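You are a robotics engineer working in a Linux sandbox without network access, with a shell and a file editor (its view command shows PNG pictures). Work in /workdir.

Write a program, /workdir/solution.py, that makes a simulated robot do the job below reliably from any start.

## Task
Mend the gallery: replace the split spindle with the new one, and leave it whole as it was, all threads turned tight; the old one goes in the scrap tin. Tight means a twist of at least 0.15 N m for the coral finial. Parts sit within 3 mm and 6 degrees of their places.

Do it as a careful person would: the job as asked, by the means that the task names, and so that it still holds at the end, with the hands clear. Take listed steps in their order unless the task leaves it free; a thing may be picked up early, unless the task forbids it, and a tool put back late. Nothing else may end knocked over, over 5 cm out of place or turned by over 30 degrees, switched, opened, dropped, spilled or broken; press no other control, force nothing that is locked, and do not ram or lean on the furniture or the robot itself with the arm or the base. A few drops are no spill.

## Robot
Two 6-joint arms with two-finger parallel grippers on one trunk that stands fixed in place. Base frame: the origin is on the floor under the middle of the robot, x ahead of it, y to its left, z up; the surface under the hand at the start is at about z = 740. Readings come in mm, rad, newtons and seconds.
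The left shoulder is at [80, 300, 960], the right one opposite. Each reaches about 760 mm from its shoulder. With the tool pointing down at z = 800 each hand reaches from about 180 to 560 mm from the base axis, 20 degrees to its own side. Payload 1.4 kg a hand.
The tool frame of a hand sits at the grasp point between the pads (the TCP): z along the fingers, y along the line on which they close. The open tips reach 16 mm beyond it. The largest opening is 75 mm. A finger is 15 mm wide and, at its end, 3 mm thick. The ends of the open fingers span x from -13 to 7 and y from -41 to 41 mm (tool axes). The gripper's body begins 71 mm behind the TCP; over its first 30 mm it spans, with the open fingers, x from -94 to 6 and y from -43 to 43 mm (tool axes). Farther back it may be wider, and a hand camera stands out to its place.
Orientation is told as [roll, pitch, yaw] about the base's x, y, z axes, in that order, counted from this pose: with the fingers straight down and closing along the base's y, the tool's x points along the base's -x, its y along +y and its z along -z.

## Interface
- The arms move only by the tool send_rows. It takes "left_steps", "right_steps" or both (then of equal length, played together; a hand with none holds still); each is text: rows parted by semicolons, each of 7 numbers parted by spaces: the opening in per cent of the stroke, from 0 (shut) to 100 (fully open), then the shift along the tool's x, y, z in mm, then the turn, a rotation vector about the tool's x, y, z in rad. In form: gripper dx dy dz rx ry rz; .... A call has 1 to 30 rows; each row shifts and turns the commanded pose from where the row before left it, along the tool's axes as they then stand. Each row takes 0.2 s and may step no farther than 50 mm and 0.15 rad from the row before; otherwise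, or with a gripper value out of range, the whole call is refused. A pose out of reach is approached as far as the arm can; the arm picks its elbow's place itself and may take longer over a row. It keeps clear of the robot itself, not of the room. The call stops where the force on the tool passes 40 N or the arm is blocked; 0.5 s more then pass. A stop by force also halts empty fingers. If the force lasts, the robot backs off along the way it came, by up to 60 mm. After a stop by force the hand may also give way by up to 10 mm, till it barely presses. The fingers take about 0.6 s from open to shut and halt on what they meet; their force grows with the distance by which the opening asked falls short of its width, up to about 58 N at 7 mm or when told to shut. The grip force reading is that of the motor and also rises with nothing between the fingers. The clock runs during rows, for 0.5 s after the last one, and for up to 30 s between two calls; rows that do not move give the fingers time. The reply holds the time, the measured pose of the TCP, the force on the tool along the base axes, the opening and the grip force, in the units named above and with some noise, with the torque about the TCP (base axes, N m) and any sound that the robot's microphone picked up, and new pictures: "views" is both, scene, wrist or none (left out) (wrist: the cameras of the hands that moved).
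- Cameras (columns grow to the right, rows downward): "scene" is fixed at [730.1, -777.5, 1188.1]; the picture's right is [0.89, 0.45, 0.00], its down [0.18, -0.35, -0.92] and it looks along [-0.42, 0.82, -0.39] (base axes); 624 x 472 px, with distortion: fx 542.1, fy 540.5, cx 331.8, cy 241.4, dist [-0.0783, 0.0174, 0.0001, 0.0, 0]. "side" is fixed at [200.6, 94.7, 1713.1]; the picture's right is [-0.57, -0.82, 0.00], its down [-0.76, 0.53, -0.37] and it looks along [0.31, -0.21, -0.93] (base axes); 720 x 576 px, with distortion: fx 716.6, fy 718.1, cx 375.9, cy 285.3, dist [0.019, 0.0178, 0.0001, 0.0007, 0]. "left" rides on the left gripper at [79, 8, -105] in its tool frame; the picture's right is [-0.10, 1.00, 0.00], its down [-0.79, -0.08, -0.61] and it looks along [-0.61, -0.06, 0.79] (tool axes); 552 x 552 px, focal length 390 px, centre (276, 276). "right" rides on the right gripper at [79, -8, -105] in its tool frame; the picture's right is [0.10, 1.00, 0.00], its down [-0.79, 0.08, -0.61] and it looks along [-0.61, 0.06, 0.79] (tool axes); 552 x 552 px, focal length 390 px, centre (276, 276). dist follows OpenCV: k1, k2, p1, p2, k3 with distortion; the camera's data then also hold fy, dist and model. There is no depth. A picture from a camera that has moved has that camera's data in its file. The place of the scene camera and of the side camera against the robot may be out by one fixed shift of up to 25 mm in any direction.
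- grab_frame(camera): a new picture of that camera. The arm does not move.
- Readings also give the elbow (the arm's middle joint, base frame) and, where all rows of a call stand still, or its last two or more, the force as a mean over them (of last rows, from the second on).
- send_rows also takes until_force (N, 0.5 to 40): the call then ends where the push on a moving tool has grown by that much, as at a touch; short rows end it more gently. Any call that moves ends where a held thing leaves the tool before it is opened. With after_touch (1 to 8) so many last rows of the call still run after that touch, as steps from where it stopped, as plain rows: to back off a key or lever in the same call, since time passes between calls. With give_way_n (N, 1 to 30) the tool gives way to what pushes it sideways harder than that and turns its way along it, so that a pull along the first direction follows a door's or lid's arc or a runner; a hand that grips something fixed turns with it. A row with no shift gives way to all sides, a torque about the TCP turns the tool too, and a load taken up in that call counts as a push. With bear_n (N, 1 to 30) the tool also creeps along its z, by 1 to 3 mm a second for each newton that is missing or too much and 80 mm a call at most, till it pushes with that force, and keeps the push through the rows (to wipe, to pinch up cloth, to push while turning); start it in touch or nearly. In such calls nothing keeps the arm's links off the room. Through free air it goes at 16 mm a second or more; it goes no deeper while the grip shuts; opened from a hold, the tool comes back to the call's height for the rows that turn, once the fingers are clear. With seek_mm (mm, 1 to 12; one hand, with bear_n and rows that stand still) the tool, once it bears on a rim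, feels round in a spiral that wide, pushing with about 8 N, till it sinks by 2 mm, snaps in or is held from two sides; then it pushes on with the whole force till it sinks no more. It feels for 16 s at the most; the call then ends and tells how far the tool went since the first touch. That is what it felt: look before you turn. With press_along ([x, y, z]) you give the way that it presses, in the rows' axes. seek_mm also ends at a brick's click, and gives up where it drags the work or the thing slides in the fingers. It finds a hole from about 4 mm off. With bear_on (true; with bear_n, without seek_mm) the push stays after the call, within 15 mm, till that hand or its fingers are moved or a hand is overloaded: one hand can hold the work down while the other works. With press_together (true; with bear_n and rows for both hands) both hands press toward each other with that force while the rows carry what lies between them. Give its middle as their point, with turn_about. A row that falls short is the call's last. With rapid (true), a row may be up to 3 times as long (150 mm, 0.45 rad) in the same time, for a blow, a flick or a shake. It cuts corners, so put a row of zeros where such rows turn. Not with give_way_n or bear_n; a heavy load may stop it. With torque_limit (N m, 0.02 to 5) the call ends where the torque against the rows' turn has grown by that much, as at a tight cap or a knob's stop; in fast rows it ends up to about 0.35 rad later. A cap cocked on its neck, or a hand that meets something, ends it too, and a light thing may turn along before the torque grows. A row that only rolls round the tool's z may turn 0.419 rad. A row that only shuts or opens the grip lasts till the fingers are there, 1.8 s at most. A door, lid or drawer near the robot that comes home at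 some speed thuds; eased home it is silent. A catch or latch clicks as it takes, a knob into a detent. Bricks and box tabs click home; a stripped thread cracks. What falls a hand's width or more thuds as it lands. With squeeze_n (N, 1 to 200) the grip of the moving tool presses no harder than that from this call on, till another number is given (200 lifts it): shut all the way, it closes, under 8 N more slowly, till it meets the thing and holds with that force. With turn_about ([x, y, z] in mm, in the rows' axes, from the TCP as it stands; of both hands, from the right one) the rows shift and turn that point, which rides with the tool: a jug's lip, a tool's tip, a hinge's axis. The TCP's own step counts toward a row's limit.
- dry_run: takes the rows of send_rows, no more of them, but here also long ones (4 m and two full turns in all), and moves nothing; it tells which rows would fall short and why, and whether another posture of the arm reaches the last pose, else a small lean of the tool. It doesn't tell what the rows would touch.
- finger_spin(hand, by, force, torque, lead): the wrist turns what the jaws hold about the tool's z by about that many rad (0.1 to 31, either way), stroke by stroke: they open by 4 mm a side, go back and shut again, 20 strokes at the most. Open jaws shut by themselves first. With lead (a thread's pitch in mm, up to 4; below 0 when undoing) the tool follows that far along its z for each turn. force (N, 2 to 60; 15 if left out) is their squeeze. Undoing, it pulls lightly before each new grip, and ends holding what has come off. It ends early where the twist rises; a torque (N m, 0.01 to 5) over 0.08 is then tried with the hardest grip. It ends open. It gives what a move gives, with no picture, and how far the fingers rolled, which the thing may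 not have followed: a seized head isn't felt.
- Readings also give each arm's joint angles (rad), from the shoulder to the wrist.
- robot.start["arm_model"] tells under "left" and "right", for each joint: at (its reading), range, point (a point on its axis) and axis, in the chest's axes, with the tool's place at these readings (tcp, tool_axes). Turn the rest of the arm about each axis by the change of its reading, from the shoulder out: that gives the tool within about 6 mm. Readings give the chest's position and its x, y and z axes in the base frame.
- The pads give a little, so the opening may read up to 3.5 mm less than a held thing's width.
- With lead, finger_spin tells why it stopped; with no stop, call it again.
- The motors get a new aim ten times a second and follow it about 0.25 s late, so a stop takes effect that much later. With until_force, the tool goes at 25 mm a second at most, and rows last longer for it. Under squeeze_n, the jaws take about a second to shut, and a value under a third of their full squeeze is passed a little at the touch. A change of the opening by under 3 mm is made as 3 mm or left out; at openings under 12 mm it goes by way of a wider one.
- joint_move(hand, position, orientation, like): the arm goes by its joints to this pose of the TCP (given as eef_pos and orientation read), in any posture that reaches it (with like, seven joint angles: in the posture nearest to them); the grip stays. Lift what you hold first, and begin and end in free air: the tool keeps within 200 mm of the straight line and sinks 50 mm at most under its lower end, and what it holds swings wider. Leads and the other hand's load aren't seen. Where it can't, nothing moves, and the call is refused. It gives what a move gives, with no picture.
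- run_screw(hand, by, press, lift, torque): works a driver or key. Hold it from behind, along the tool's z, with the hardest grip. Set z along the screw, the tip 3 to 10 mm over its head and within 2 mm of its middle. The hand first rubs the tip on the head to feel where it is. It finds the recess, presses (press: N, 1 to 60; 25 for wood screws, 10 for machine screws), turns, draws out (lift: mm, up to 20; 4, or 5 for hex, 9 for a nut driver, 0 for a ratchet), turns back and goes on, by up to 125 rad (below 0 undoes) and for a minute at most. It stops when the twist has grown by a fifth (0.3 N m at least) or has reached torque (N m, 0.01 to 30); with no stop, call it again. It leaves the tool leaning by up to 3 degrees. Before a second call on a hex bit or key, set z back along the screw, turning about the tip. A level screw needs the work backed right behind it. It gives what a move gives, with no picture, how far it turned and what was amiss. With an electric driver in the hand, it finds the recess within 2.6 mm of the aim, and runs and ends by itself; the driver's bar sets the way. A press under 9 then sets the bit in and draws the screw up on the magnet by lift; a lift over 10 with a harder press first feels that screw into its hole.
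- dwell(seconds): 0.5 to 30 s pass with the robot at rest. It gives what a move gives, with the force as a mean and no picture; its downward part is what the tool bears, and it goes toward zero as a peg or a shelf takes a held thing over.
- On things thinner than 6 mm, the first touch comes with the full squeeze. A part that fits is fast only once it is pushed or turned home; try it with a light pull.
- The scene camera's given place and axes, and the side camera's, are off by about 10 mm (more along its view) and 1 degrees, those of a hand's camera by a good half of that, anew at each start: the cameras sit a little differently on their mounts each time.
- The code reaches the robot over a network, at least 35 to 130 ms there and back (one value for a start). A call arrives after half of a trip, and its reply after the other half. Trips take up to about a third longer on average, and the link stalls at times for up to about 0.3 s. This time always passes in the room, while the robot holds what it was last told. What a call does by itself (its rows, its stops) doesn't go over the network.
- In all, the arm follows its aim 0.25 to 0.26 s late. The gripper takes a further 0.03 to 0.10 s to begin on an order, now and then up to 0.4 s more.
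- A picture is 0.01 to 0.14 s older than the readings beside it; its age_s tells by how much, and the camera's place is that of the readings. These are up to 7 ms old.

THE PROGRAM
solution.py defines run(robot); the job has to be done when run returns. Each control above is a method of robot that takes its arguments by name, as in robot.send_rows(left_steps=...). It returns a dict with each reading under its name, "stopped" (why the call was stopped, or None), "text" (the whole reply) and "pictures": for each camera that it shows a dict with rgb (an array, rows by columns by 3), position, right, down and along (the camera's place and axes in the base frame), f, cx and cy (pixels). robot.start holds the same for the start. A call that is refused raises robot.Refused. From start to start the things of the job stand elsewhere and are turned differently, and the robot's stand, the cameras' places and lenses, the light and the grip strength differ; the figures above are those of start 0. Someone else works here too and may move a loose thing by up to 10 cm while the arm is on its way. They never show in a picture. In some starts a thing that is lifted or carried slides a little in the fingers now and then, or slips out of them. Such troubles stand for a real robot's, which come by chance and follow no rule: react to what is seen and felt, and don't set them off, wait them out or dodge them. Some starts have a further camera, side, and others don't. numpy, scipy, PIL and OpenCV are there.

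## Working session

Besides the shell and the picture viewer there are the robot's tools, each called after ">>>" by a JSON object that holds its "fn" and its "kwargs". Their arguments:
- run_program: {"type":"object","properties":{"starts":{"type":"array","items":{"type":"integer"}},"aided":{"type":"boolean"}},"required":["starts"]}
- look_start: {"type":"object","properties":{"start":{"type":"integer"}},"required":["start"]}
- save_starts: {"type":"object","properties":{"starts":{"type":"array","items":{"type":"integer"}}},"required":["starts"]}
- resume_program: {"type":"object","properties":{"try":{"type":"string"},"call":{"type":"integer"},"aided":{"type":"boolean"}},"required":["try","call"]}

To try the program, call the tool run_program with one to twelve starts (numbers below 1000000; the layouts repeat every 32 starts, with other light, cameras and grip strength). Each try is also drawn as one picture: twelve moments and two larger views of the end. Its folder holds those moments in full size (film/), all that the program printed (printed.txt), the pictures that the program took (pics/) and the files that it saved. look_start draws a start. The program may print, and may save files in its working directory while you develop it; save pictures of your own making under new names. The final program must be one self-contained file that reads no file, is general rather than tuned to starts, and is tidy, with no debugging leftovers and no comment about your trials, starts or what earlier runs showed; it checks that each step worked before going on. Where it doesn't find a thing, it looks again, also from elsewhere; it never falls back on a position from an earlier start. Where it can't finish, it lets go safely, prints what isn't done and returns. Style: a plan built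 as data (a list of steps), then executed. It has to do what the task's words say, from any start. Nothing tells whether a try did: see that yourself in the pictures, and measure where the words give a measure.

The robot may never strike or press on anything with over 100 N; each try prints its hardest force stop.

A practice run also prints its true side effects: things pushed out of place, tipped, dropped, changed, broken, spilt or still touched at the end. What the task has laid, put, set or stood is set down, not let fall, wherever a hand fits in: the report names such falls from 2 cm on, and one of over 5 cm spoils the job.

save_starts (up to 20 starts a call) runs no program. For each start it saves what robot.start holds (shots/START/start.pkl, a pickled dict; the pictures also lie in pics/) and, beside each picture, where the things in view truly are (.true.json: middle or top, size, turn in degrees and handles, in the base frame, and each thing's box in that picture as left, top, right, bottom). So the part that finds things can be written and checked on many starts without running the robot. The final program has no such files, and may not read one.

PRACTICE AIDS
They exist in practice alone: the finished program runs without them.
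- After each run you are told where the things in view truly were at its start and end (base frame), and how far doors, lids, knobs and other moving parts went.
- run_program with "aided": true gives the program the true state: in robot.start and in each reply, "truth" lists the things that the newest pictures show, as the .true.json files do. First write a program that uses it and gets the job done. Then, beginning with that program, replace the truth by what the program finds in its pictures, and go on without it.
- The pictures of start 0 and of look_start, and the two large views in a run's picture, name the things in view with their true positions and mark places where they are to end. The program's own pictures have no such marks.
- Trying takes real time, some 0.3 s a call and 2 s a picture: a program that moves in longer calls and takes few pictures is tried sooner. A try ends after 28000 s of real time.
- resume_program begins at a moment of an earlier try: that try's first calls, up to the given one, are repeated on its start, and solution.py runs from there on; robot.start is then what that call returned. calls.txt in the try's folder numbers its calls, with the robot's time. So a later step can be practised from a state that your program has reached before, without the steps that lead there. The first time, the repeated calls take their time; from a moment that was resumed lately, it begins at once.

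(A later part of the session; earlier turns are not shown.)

View /workdir/tmp/pm.png

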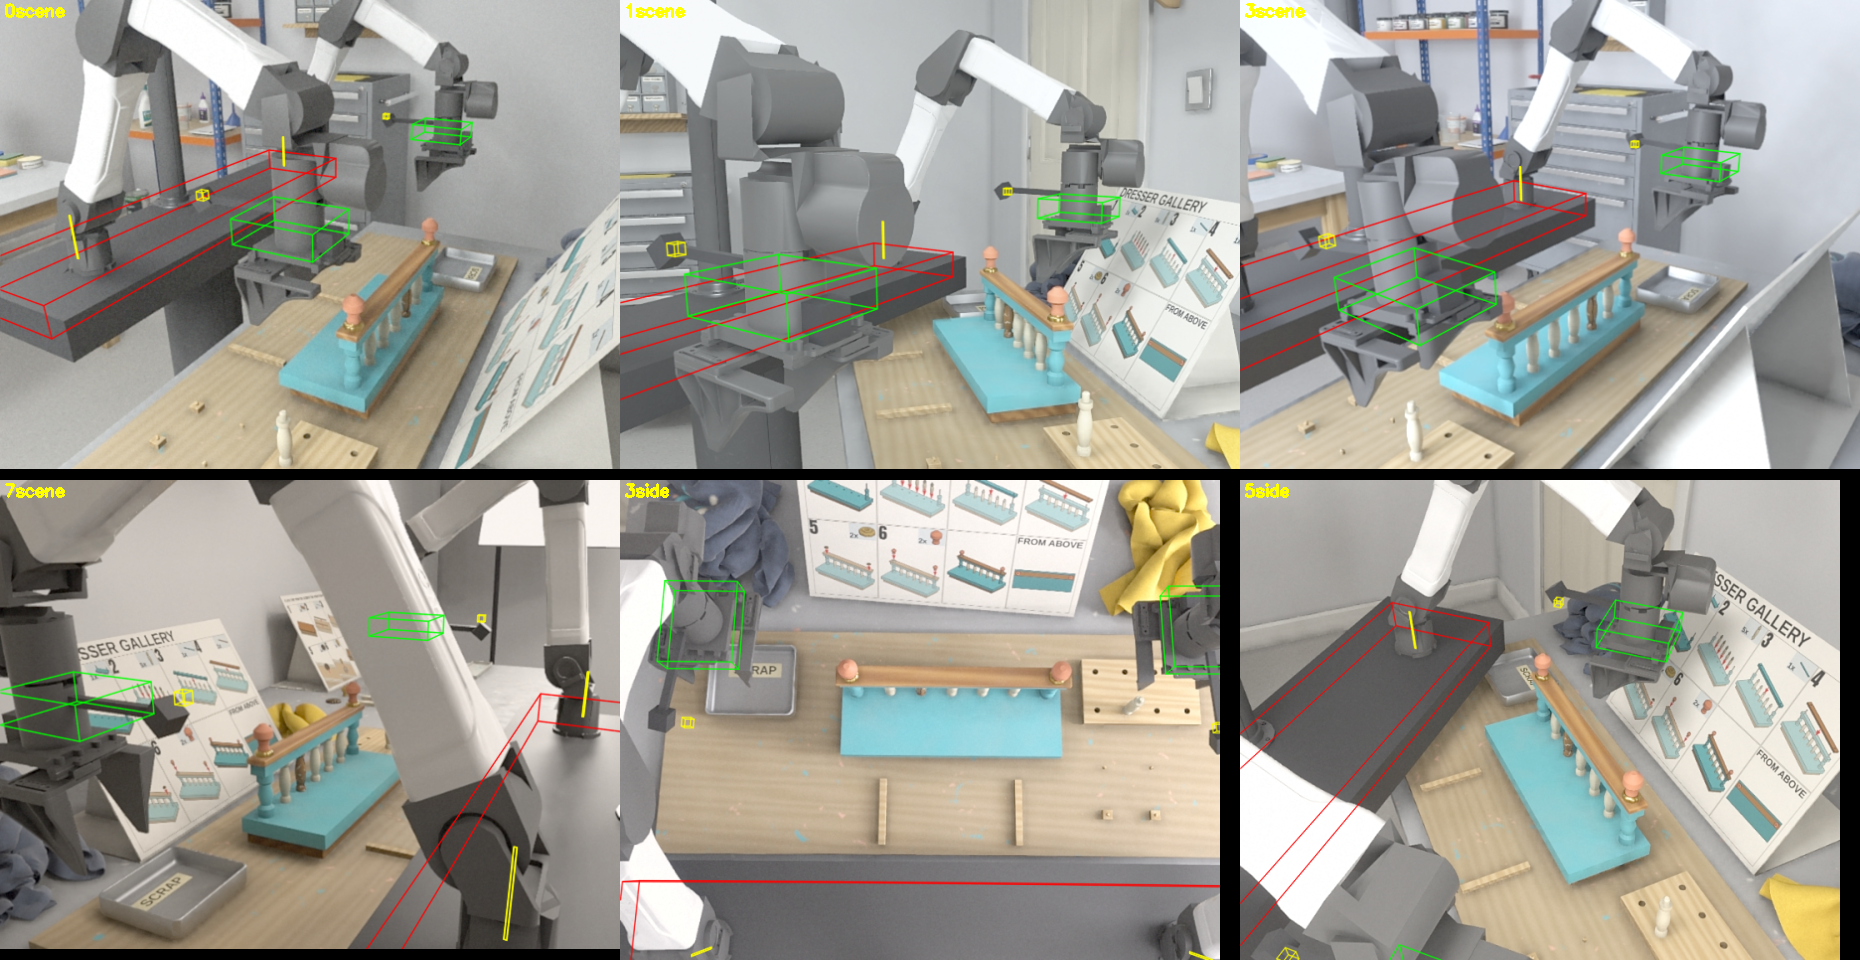

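```bash
mkdir -p /workdir/src; cd /workdir; cat > src/a_geometry.py <<'E'
"""Replace the split spindle of the dresser gallery and put the gallery together again.

Lengths are in mm. Poses are 4x4 matrices in the gallery frame: its origin lies on the work
board under the middle spindle, x runs along the rail to the right, y away from the robot, z up.
Each arm learns where it truly is in that frame by fitting the outlines of the things to the
pictures of its hand camera.
"""
import cv2
import numpy as np
from numpy.linalg import inv, norm
from scipy.spatial import ConvexHull
from scipy.spatial.transform import Rotation


class Trouble(Exception):
    """A step has not worked."""


# ---------------------------------------------------------------- poses

SAME = np.eye(4)
DOWN = np.diag([-1.0, 1.0, -1.0, 1.0])


def twist(x):
    """The poses for shifts and rotation vectors, six numbers each."""
    x = np.array(x, float)
    pose = np.tile(SAME, x.shape[:-1] + (1, 1))
    turns = Rotation.from_rotvec(x[..., 3:].reshape(-1, 3)).as_matrix()
    pose[..., :3, :3] = turns.reshape(x.shape[:-1] + (3, 3))
    pose[..., :3, 3] = x[..., :3]
    return pose


def untwist(pose):
    turns = Rotation.from_matrix(pose[..., :3, :3].reshape(-1, 3, 3)).as_rotvec()
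    return np.concatenate([pose[..., :3, 3], turns.reshape(pose.shape[:-2] + (3,))], -1)


def shift(x=0, y=0, z=0):
    return twist(np.stack(np.broadcast_arrays(x, y, z, 0, 0, 0), -1))


def turn(x=0, y=0, z=0):
    """A turn by a rotation vector in degrees."""
    return twist(np.radians(np.stack(np.broadcast_arrays(0, 0, 0, x, y, z), -1)))


def carry(pose, points):
    """The points, given in the pose's own frame, as they lie in the outer frame."""
    points = np.asarray(points, float)
    offset = pose[..., :3, 3] if points.ndim == 1 else pose[..., None, :3, 3]
    return points @ np.swapaxes(pose[..., :3, :3], -1, -2) + offset


def unit(v):
    return v / np.maximum(norm(v, axis=-1, keepdims=True), 1e-9)


def spread(mm, degrees):
    """The covariance of a pose with these standard deviations."""
    return np.diag(np.r_[np.ones(3) * mm, np.ones(3) * np.radians(degrees)] ** 2)


def lean(pose):
    """The angle between the pose's z and the vertical, in degrees."""
    return np.degrees(np.arccos(np.clip(pose[..., 2, 2], -1, 1)))


# ---------------------------------------------------------------- solids
# outline() gives rows of: point, tangent, outward direction, and 1 for a crease between two faces.
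# hit() gives how far each ray runs before it meets the solid, gap() how far points lie outside it.

class Hull:
    """A convex solid."""

    def __init__(self, corners, paint):
        self.paint = paint
        corners = np.array(corners, float)
        hull = ConvexHull(corners)
        normals = hull.equations[:, :3]
        self.planes = np.unique(hull.equations.round(6), axis=0)
        self.low, self.high = corners.min(0), corners.max(0)
        self.edges = [(*corners[np.delete(hull.simplices[i], k)], normals[i], normals[j])
                      for i, near in enumerate(hull.neighbors) for k, j in enumerate(near)
                      if i < j and normals[i] @ normals[j] < 0.9999]

    def outline(self, eye, pitch):
        rows = [np.zeros((0, 10))]
        for a, b, n, m in self.edges:
            f, g = n @ unit(eye - a), m @ unit(eye - a)
            crease = min(f, g) > 0
            if max(f, g) <= 0 or crease and (n @ m > 0.3 or min(f, g) < 0.1):
                continue
            count = max(1, int(norm(b - a) / pitch / (2 if norm(b - a) > 100 else 1)))
            outward = n + m if crease else n * abs(g) + m * abs(f)
            rows.append(np.c_[a + np.outer((np.arange(count) + 0.5) / count, b - a),
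                              np.tile(np.r_[unit(b - a), unit(outward), crease], (count, 1))])
        return np.vstack(rows)

    def hit(self, eye, rays):
        slope = rays @ self.planes[:, :3].T
        t = -(self.planes @ np.r_[eye, 1]) / np.where(abs(slope) < 1e-9, 1e-9, slope)
        near = np.where(slope <= -1e-9, t, -np.inf).max(1)
        far = np.where(slope > -1e-9, t, np.inf).min(1)
        return np.where((near < far) & (near > 0), near, np.inf)

    def gap(self, points):
        return (points @ self.planes[:, :3].T + self.planes[:, 3]).max(-1)


def box(xs, ys, zs, paint):
    return Hull([(x, y, z) for x in xs for y in ys for z in zs], paint)


class Lathe:
    """A solid turned about its z, from a profile of (radius, height) that runs upward."""

    def __init__(self, profile, paint):
        self.paint = paint
        self.profile = np.array([(0, profile[0][1]), *profile, (0, profile[-1][1])], float)
        along = unit(np.diff(self.profile, axis=0))
        self.normals = np.c_[along[:, 1], -along[:, 0]]
        radius = self.profile[:, 0].max()
        self.low = np.array([-radius, -radius, profile[0][1]])
        self.high = np.array([radius, radius, profile[-1][1]])

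    def outline(self, eye, pitch):
        away, bearing = np.hypot(*eye[:2]) + 1e-9, np.arctan2(eye[1], eye[0])

        def spun(section, angles):
            r, z = np.atleast_2d(section).T
            angles = angles + bearing
            return np.column_stack(np.broadcast_arrays(r * np.cos(angles), r * np.sin(angles), z))

        rows = [np.zeros((0, 10))]
        for a, b, n in zip(self.profile, self.profile[1:], self.normals):
            level, count = n @ (a - [0, eye[2]]), round(norm(b - a) / pitch)
            if count and abs(level) < abs(n[0]) * away:
                line = a + np.outer((np.arange(count) + 0.5) / count, b - a)
                for side in (1, -1):
                    angles = np.full(count, side * np.arccos(level / (n[0] * away)))
                    rows.append(np.c_[spun(line, angles), spun(unit(b - a), angles),
                                      spun(n, angles), np.zeros(count)])
        for a, n, m in zip(self.profile[1:], self.normals, self.normals[1:]):
            if n[0] * m[1] > n[1] * m[0]:
                count = max(8, int(2 * np.pi * a[0] / pitch))
                angles = (np.arange(count) + 0.5) * 2 * np.pi / count
                ring, below, above = spun(a, angles), spun(n, angles), spun(m, angles)
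                f, g = ((eye - ring) * below).sum(1), ((eye - ring) * above).sum(1)
                outward = unit(below * abs(g)[:, None] + above * abs(f)[:, None])
                rows.append(np.c_[ring, spun([1, 0], angles + np.pi / 2), outward,
                                  np.zeros(count)][f * g < 0])
        return np.vstack(rows)

    def hit(self, eye, rays):
        starts, ends = self.profile[:-1], self.profile[1:]
        low, high = np.minimum(starts, ends).T - 0.01, np.maximum(starts, ends).T + 0.01
        nr, nz = self.normals.T
        u, w = (self.normals * starts).sum(1) - nz * eye[2], -np.outer(rays[:, 2], nz)
        dd = (rays[:, :2] ** 2).sum(1, keepdims=True)
        de, ee = rays[:, :2] @ eye[:2, None], eye[:2] @ eye[:2]
        a, b, c = nr ** 2 * dd - w * w, nr ** 2 * de - u * w, nr ** 2 * ee - u * u
        a = np.where(abs(a) < 1e-12, 1e-12, a)
        square = b * b - a * c
        t = (np.multiply.outer([1, -1], np.sqrt(np.maximum(square, 0))) - b) / a
        r, z = np.sqrt(np.maximum(dd * t * t + 2 * de * t + ee, 0)), eye[2] + t * rays[:, 2:]
        met = (square > -1e-6) & (t > 0) & (r > low[0]) & (r < high[0]) & (z > low[1]) & (z < high[1])
        return np.where(met, t, np.inf).min((0, 2))

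    def gap(self, points):
        r, z = norm(points[:, :2], axis=1), points[:, 2]
        radius = np.interp(z, self.profile[1:-1, 1], self.profile[1:-1, 0])
        return np.maximum(r - radius, np.maximum(self.low[2] - z, z - self.high[2]))


def moved(pose, shapes):
    """Shapes are pairs of a solid and its pose."""
    return [(solid, pose @ own) for solid, own in shapes]


def cast(shapes, rays):
    """For rays from the origin: how far they run, and the index of the shape that they meet."""
    depth, which = np.full(len(rays), np.inf), np.full(len(rays), -1)
    for index, (solid, pose) in enumerate(shapes):
        middle, radius = carry(pose, (solid.low + solid.high) / 2), norm(solid.high - solid.low) / 2
        near = np.flatnonzero(middle @ middle - np.maximum(rays @ middle, 0) ** 2 < radius ** 2 + 1)
        if len(near):
            t = solid.hit(inv(pose)[:3, 3], rays[near] @ pose[:3, :3])
            first = t < depth[near]
            depth[near[first]], which[near[first]] = t[first], index
    return depth, which


def clearance(shapes, poses, balls, enough=30.0):
    """For each pose: how far its balls (x, y, z, radius) stay from the shapes."""
    points = carry(poses, balls[:, :3])
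    gaps = np.full(points.shape[:-1], np.inf)
    for solid, pose in shapes:
        reach = abs(pose[:3, :3]) @ (solid.high - solid.low) / 2 + enough + balls[:, 3:]
        near = (abs(points - carry(pose, (solid.low + solid.high) / 2)) < reach).all(-1)
        if near.any():
            gaps[near] = np.minimum(gaps[near], solid.gap(carry(inv(pose), points[near])))
    return np.minimum((gaps - balls[:, 3]).min(-1), enough)


E
cat > src/c_vision.py <<'E'
# ---------------------------------------------------------------- seeing

# For each paint, the middle and the width of log(red / green) and log(blue / green).
PAINTS = {
    'teal': ((-0.65, 0.05), (0.28, 0.17)), 'wood': ((0.16, -0.31), (0.1, 0.15)),
    'oak': ((0.38, -0.55), (0.13, 0.22)), 'coral': ((0.56, -0.3), (0.17, 0.17)),
    'brass': ((0.25, -0.8), (0.15, 0.35)), 'cream': ((0.03, -0.17), (0.09, 0.1)),
    'brown': ((0.3, -0.45), (0.15, 0.2)), 'steel': ((0, 0), (0.1, 0.12)),
    'dark': ((0.2, -0.3), (0.5, 0.5)), 'hand': ((0.02, -0.03), (0.2, 0.2)),
}
DARKER_THAN = {'dark': 110, 'hand': 130}


def sample(image, xy):
    grid = xy.reshape(-1, xy.shape[-2], 2).astype(np.float32)
    values = cv2.remap(image, grid, None, cv2.INTER_LINEAR, borderMode=cv2.BORDER_REPLICATE)
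    return values.reshape(xy.shape[:-1] + image.shape[2:])


class Fit:
    """A pose in the camera's frame, and how well the picture's edges bear it out."""

    def __init__(self, pose, offset=None, weight=None, matched=()):
        self.pose, self.offset, self.weight = pose, offset, weight
        self.count = len(matched)
        self.share = np.sum(matched) / (self.count + 2)


class View:
    """A picture of a hand camera. Its poses and points are in the camera's frame."""

    def __init__(self, picture):
        self.rgb, self.focal = picture['rgb'], picture['f']
        self.centre = np.array([picture['cx'], picture['cy']]) - 0.5
        smooth = cv2.GaussianBlur(self.rgb.astype(np.float32), (0, 0), 0.6)
        self.image = smooth @ np.float32([[0.3, 0.59, 0.11], [0.6, -0.6, 0], [-0.3, -0.3, 0.6]]).T
        logs = np.log(cv2.GaussianBlur(smooth, (0, 0), 0.8) + 6)
        self.hue = logs[..., [0, 2]] - logs[..., 1:2]
        gx, gy = cv2.Sobel(self.image, -1, 1, 0) / 8, cv2.Sobel(self.image, -1, 0, 1) / 8
        xx, yy, xy = (gx * gx).sum(2), (gy * gy).sum(2), (gx * gy).sum(2)
        self.maps = {('edge', 0): np.dstack([xx - yy, 2 * xy]) / (xx + yy + 30)[..., None]}

    def map(self, name, blur=0):
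        """How much each pixel looks like a paint; for 'edge', the doubled direction of edges."""
        if (name, blur) not in self.maps:
            if blur:
                found = cv2.GaussianBlur(self.map(name), (0, 0), blur)
            else:
                middle, width = np.float32(PAINTS[name])
                found = 1 / (1 + ((((self.hue - middle) / width) ** 2).sum(2) / 2) ** 2)
                if name in DARKER_THAN:
                    found *= np.clip((DARKER_THAN[name] - self.image[..., 0]) / 50, 0, 1)
            self.maps[name, blur] = found
        return self.maps[name, blur]

    def pixels(self, points):
        return points[..., :2] / np.maximum(points[..., 2:], 1e-3) * self.focal + self.centre

    def rays(self, xy):
        return unit(np.c_[(xy - self.centre) / self.focal, np.ones(len(xy))])

    def shows(self, points):
        return (points[..., 2] > 20) & (abs(self.pixels(points) - self.centre) < self.centre - 5).all(-1)

    def outline(self, shapes, pose, others, pitch=3):
        """Points on the outline of the shapes that neither they nor the others hide."""
        rows, owner = [], []
        for index, (solid, own) in enumerate(shapes):
            eye = inv(pose @ own)[:3, 3]
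            away = max(norm(eye - (solid.low + solid.high) / 2), 100)
            found = solid.outline(eye, pitch * away / self.focal)
            rows.append(np.c_[carry(own, found[:, :3]), found[:, 3:6] @ own[:3, :3].T,
                              found[:, 6:9] @ own[:3, :3].T, found[:, 9]])
            owner += [index] * len(found)
        rows = np.vstack(rows)
        shown = self.shows(carry(pose, rows[:, :3]))
        rows, owner = rows[shown], np.array(owner, int)[shown]
        points, away = rows[:, :3], norm(carry(pose, rows[:, :3]), axis=1)
        xy = self.pixels(carry(pose, points))
        along = unit(self.pixels(carry(pose, points + 0.1 * rows[:, 3:6])) - xy)
        outward = self.pixels(carry(pose, points + 0.1 * rows[:, 6:9])) - xy
        normal = np.c_[along[:, 1], -along[:, 0]]
        normal[(outward * normal).sum(1) < 0] *= -1
        everything = moved(pose, shapes) + others
        inner_depth, inner = cast(everything, self.rays(xy - 1.5 * normal))
        outer_depth, outer = cast(everything, self.rays(xy + 3 * normal))
        paints = np.array([solid.paint for solid, _ in everything] + ['none'])
        seen = (inner == owner) & (inner_depth > away * 0.96 - 4) & (outer_depth > away * 0.94)
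        seen &= (outer != owner) | (rows[:, 9] > 0) | (outer_depth > away + 8)
        seen &= (paints[owner] != 'hand') | (paints[outer] != 'hand')
        return points[seen], normal[seen], paints[owner[seen]], paints[outer[seen]]

    def flow(self, frame, points):
        """How the pixels of points, given in the frame, move with a twist of that frame."""
        seen = carry(frame, points)
        slope = np.zeros((len(seen), 2, 3))
        slope[:, 0, 0] = slope[:, 1, 1] = self.focal / seen[:, 2]
        slope[:, :, 2] = -self.focal * seen[:, :2] / seen[:, 2:] ** 2
        slope = slope @ frame[:3, :3]
        return np.concatenate([slope, np.cross(points[:, None, :], slope)], 2)

    def search(self, shapes, frame, cov, others):
        """The twist of the frame that lays the outline on edges and paints, coarse to fine."""
        random = np.random.default_rng(0)
        outline = self.outline(shapes, frame, others)
        if len(outline[0]) < 8:
            return np.zeros(6)
        some = random.permutation(len(outline[0]))[:300]
        points, normal, paint, behind = (column[some] for column in outline)
        root = np.linalg.cholesky(cov)
        flow = (self.flow(frame, points) @ root).reshape(-1, 2, 6)
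        doubled = np.c_[normal[:, 0] ** 2 - normal[:, 1] ** 2, 2 * normal.prod(1)]
        power, modes = np.linalg.eigh(np.einsum('nij,nik->jk', flow, flow) / len(flow))
        reach = np.sqrt(np.maximum(power, 1e-9))
        best, step, tries = np.zeros((1, 6)), np.full(6, 1.2), 1500
        for blur in (8, 4, 4, 2, 2, 1, 1):
            if blur > max(1, reach.max() / 2):
                continue
            offspring = best[random.integers(len(best), size=tries)]
            best = np.vstack([best, offspring + random.normal(size=(tries, 6)) * step @ modes.T])
            xy = (best @ flow.reshape(-1, 6).T).reshape(len(best), -1, 2)
            xy = np.float32(xy + self.pixels(carry(frame, points)))
            score = (sample(self.map('edge', blur), xy) * np.float32(doubled)).sum(2) * blur ** 0.5
            for name in set(paint):
                own, painted = paint == name, self.map(name, blur / 2)
                across = np.float32(normal[own] * (1.5 + blur / 2))
                score[:, own] += sample(painted, xy[:, own] - across)
                score[:, own] -= sample(painted, xy[:, own] + across) * (behind[own] != name)
            best = best[np.argsort(0.004 * (best ** 2).sum(1) - score.mean(1))[:25]]
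            step, tries = np.minimum(0.7, blur / 2 / reach), 600
        return root @ best[0]

    def nearest_edges(self, xy, normal, reach):
        """Where the picture has an edge along each normal, and how clear it is (0 to 1)."""
        steps = np.arange(-reach - 1, reach + 1.01, 0.5)
        lines = xy[:, None] + normal[:, None] * steps[:, None]
        along = np.c_[normal[:, 1], -normal[:, 0]][:, None]
        section = sum(sample(self.image, lines + side * along) for side in (-1, 0, 1)) / 3
        slope = norm(section[:, 2:] - section[:, :-2], axis=2)
        slope = cv2.GaussianBlur(slope, (5, 1), 1.0, borderType=cv2.BORDER_REPLICATE)
        a, b, c, steps = slope[:, :-2], slope[:, 1:-1], slope[:, 2:], steps[2:-2]
        peaks = np.where((b > a) & (b >= c), b * np.exp(-1.5 * (steps / reach) ** 2), 0)
        best = np.arange(len(xy)), peaks.argmax(1)
        a, b, c, found = a[best], b[best], c[best], peaks[best] > 0
        offset = steps[best[1]] + found * 0.25 * (a - c) / np.minimum(a - 2 * b + c, -1e-6)
        return xy + normal * offset[:, None], found * b * b / (b * b + 25)

    def fit(self, shapes, frame, cov, others, pitch=3, breadth=1.0):
        """Fit shapes that ride on a frame whose pose is known to within the covariance."""
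        prior, offset = inv(cov), self.search(shapes, frame, cov * breadth ** 2, others)
        for reach, slack in ((4, 2.0), (3, 1.2), (2.5, 0.8)):
            pose = frame @ twist(offset)
            if reach >= 3:
                points, normal, _, _ = self.outline(shapes, pose, others, pitch)
            if len(points) < 8:
                return Fit(frame)
            edges, clear = self.nearest_edges(self.pixels(carry(pose, points)), normal, reach)
            for _ in range(4):
                placed = carry(twist(offset), points)
                miss = ((edges - self.pixels(carry(frame, placed))) * normal).sum(1)
                slope = np.einsum('ni,nij->nj', normal, self.flow(frame, placed))
                trust = clear / (1 + (miss / slack) ** 2) ** 2
                weight = slope.T * trust @ slope
                offset = offset + np.linalg.solve(weight + prior, slope.T @ (trust * miss) - prior @ offset)
        return Fit(frame @ twist(offset), offset, weight, (abs(miss) < 1) & (clear > 0.3))


E
cat > src/b_things.py <<'E'
# ---------------------------------------------------------------- the things of the job

BOARD_HEIGHT = 752
BASE_TOP, POST_TOP, STUD_TOP = 40, 100, 140
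POSTS, SOCKETS = (-140, 140), (-90, -45, 0, 45, 90)
RACK_HOLES = [(220, -20), (265, -20), (310, -20), (355, -20), (220, 40), (265, 40), (310, 40)]

POST = [(11, 0), (11, 12), (7, 16), (10.4, 30), (7, 44), (11, 48), (11, 60)]
SPINDLE = [(3, 0), (4, 1.5), (4, 10), (7.5, 10), (7.5, 16), (5.2, 19), (8, 34), (8, 46),
           (5.2, 60.7), (7.5, 63.8), (7.5, 70), (4, 70), (4, 78.5), (3, 80)]
COLLAR = [(11.7, 0), (11.7, 4.1), (7.8, 7)]
FINIAL = [(8, 0), (8, 2.5), (6.5, 6), (7.9, 13.4), (12.4, 17), (12.4, 26), (4, 34)]
CAP = [(x * (159.8 - inset), y * (13.9 - inset), z) for x in (1, -1) for y in (1, -1)
       for inset, z in ((1.4, 0), (0, 1.4), (0, 7.5), (1.4, 8.9))]

SOLIDS = {
    'finial': Lathe(FINIAL, 'coral'),
    'collar': Lathe(COLLAR, 'brass'),
    'cap': Hull(CAP, 'oak'),
    'rail': box((-156, 156), (-11, 11), (0, 14), 'teal'),
    'spindle': Lathe(SPINDLE, 'cream'),
    'split': Lathe(SPINDLE, 'brown'),
}


def hole(radius):
    return Lathe([(radius, 0), (radius, 0.05)], 'dark')


LANDMARKS = ([(box((-160, 160), (-95, 25), (20, BASE_TOP), 'teal'), SAME),
              (box((-429.6, 429.6), (-234.5, 104.4), (-12, -0.2), 'wood'), SAME),
              (box((200, 375), (-40, 60), (0, 14), 'wood'), SAME)]
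             + [(Lathe(POST, 'teal'), shift(x, 0, BASE_TOP)) for x in POSTS]
             + [(hole(4.25), shift(x, y, 14)) for x, y in RACK_HOLES])
FITTINGS = ([(box((-148.5, 148.5), (-86, 16), (0, 20), 'oak'), SAME)]
            + [(Lathe([(3, POST_TOP), (3, STUD_TOP)], 'steel'), shift(x)) for x in POSTS]
            + [(box((-5, 5), (-221, -125), (0, 8), 'wood'), shift(x)) for x in (-100, 100)]
            + [(box((-7, 7), (-7, 7), (0, 12), 'wood'), shift(x, y))
               for x in (230, 300) for y in (-105, -175)])
SURROUNDS = [(box((-900, 900), (-300, 600), (-200, -12), 'none'), SAME),
             (Hull([(x, y, z) for x in (-300, 300) for y, z in ((120, -12), (180, 270), (400, -12))],
                   'none'), SAME)]
ROBOT_TRUNK = box((-150, 170), (-440, 440), (780, 855), 'none')

# The hand, in the tool frame. A finger's sections are (z, x of its far edge, thickness).
FINGER = [(15.8, -4.2, 2.8), (9.5, -10.8, 3.1), (-9.35, -25, 6.9), (-35, -40, 17), (-70, -60, 31)]
FINGER_EDGE = 6.5
FINGER_PIECES = {
    side: [Hull([(x, side * y, z) for z, far, thick in sections
                 for x, y in ((FINGER_EDGE, 0), (FINGER_EDGE, thick), (far, 0), (far, 2))], 'hand')
           for sections in (FINGER[:3], FINGER[2:4], FINGER[3:])] for side in (1, -1)}
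PALM = box((-94, 10), (-70, 70), (-130, -50), 'hand')
PAD = (-1, 0, 6)
STROKE = 75


def finger_shapes(opening, pieces=3):
    return [(piece, shift(y=side * opening / 2))
            for side in (1, -1) for piece in FINGER_PIECES[side][:pieces]]


def finger_balls(opening):
    depth, far, thick = np.array(FINGER[::-1]).T
    return np.array([(x, side * (opening / 2 + y), z, 0)
                     for z in (15.8, 9.5, 0, -9, -22, -35, -50) for side in (1, -1)
                     for x in np.linspace(FINGER_EDGE, np.interp(z, depth, far), 2 if z > 5 else 3)
                     for y in (0, np.interp(z, depth, thick))])


HAND_BALLS = np.array([(x, y, -63, 15) for x in (-4, -30, -56, -82) for y in (-48, -24, 0, 24, 48)]
                      + [(-44, 0, -100, 38), (-44, 0, -166, 75)]
                      + [(15, 0, -108, 14), (45, 0, -108, 16), (84, 0, -111, 26)], float)


E
```

```text
(no output)
```

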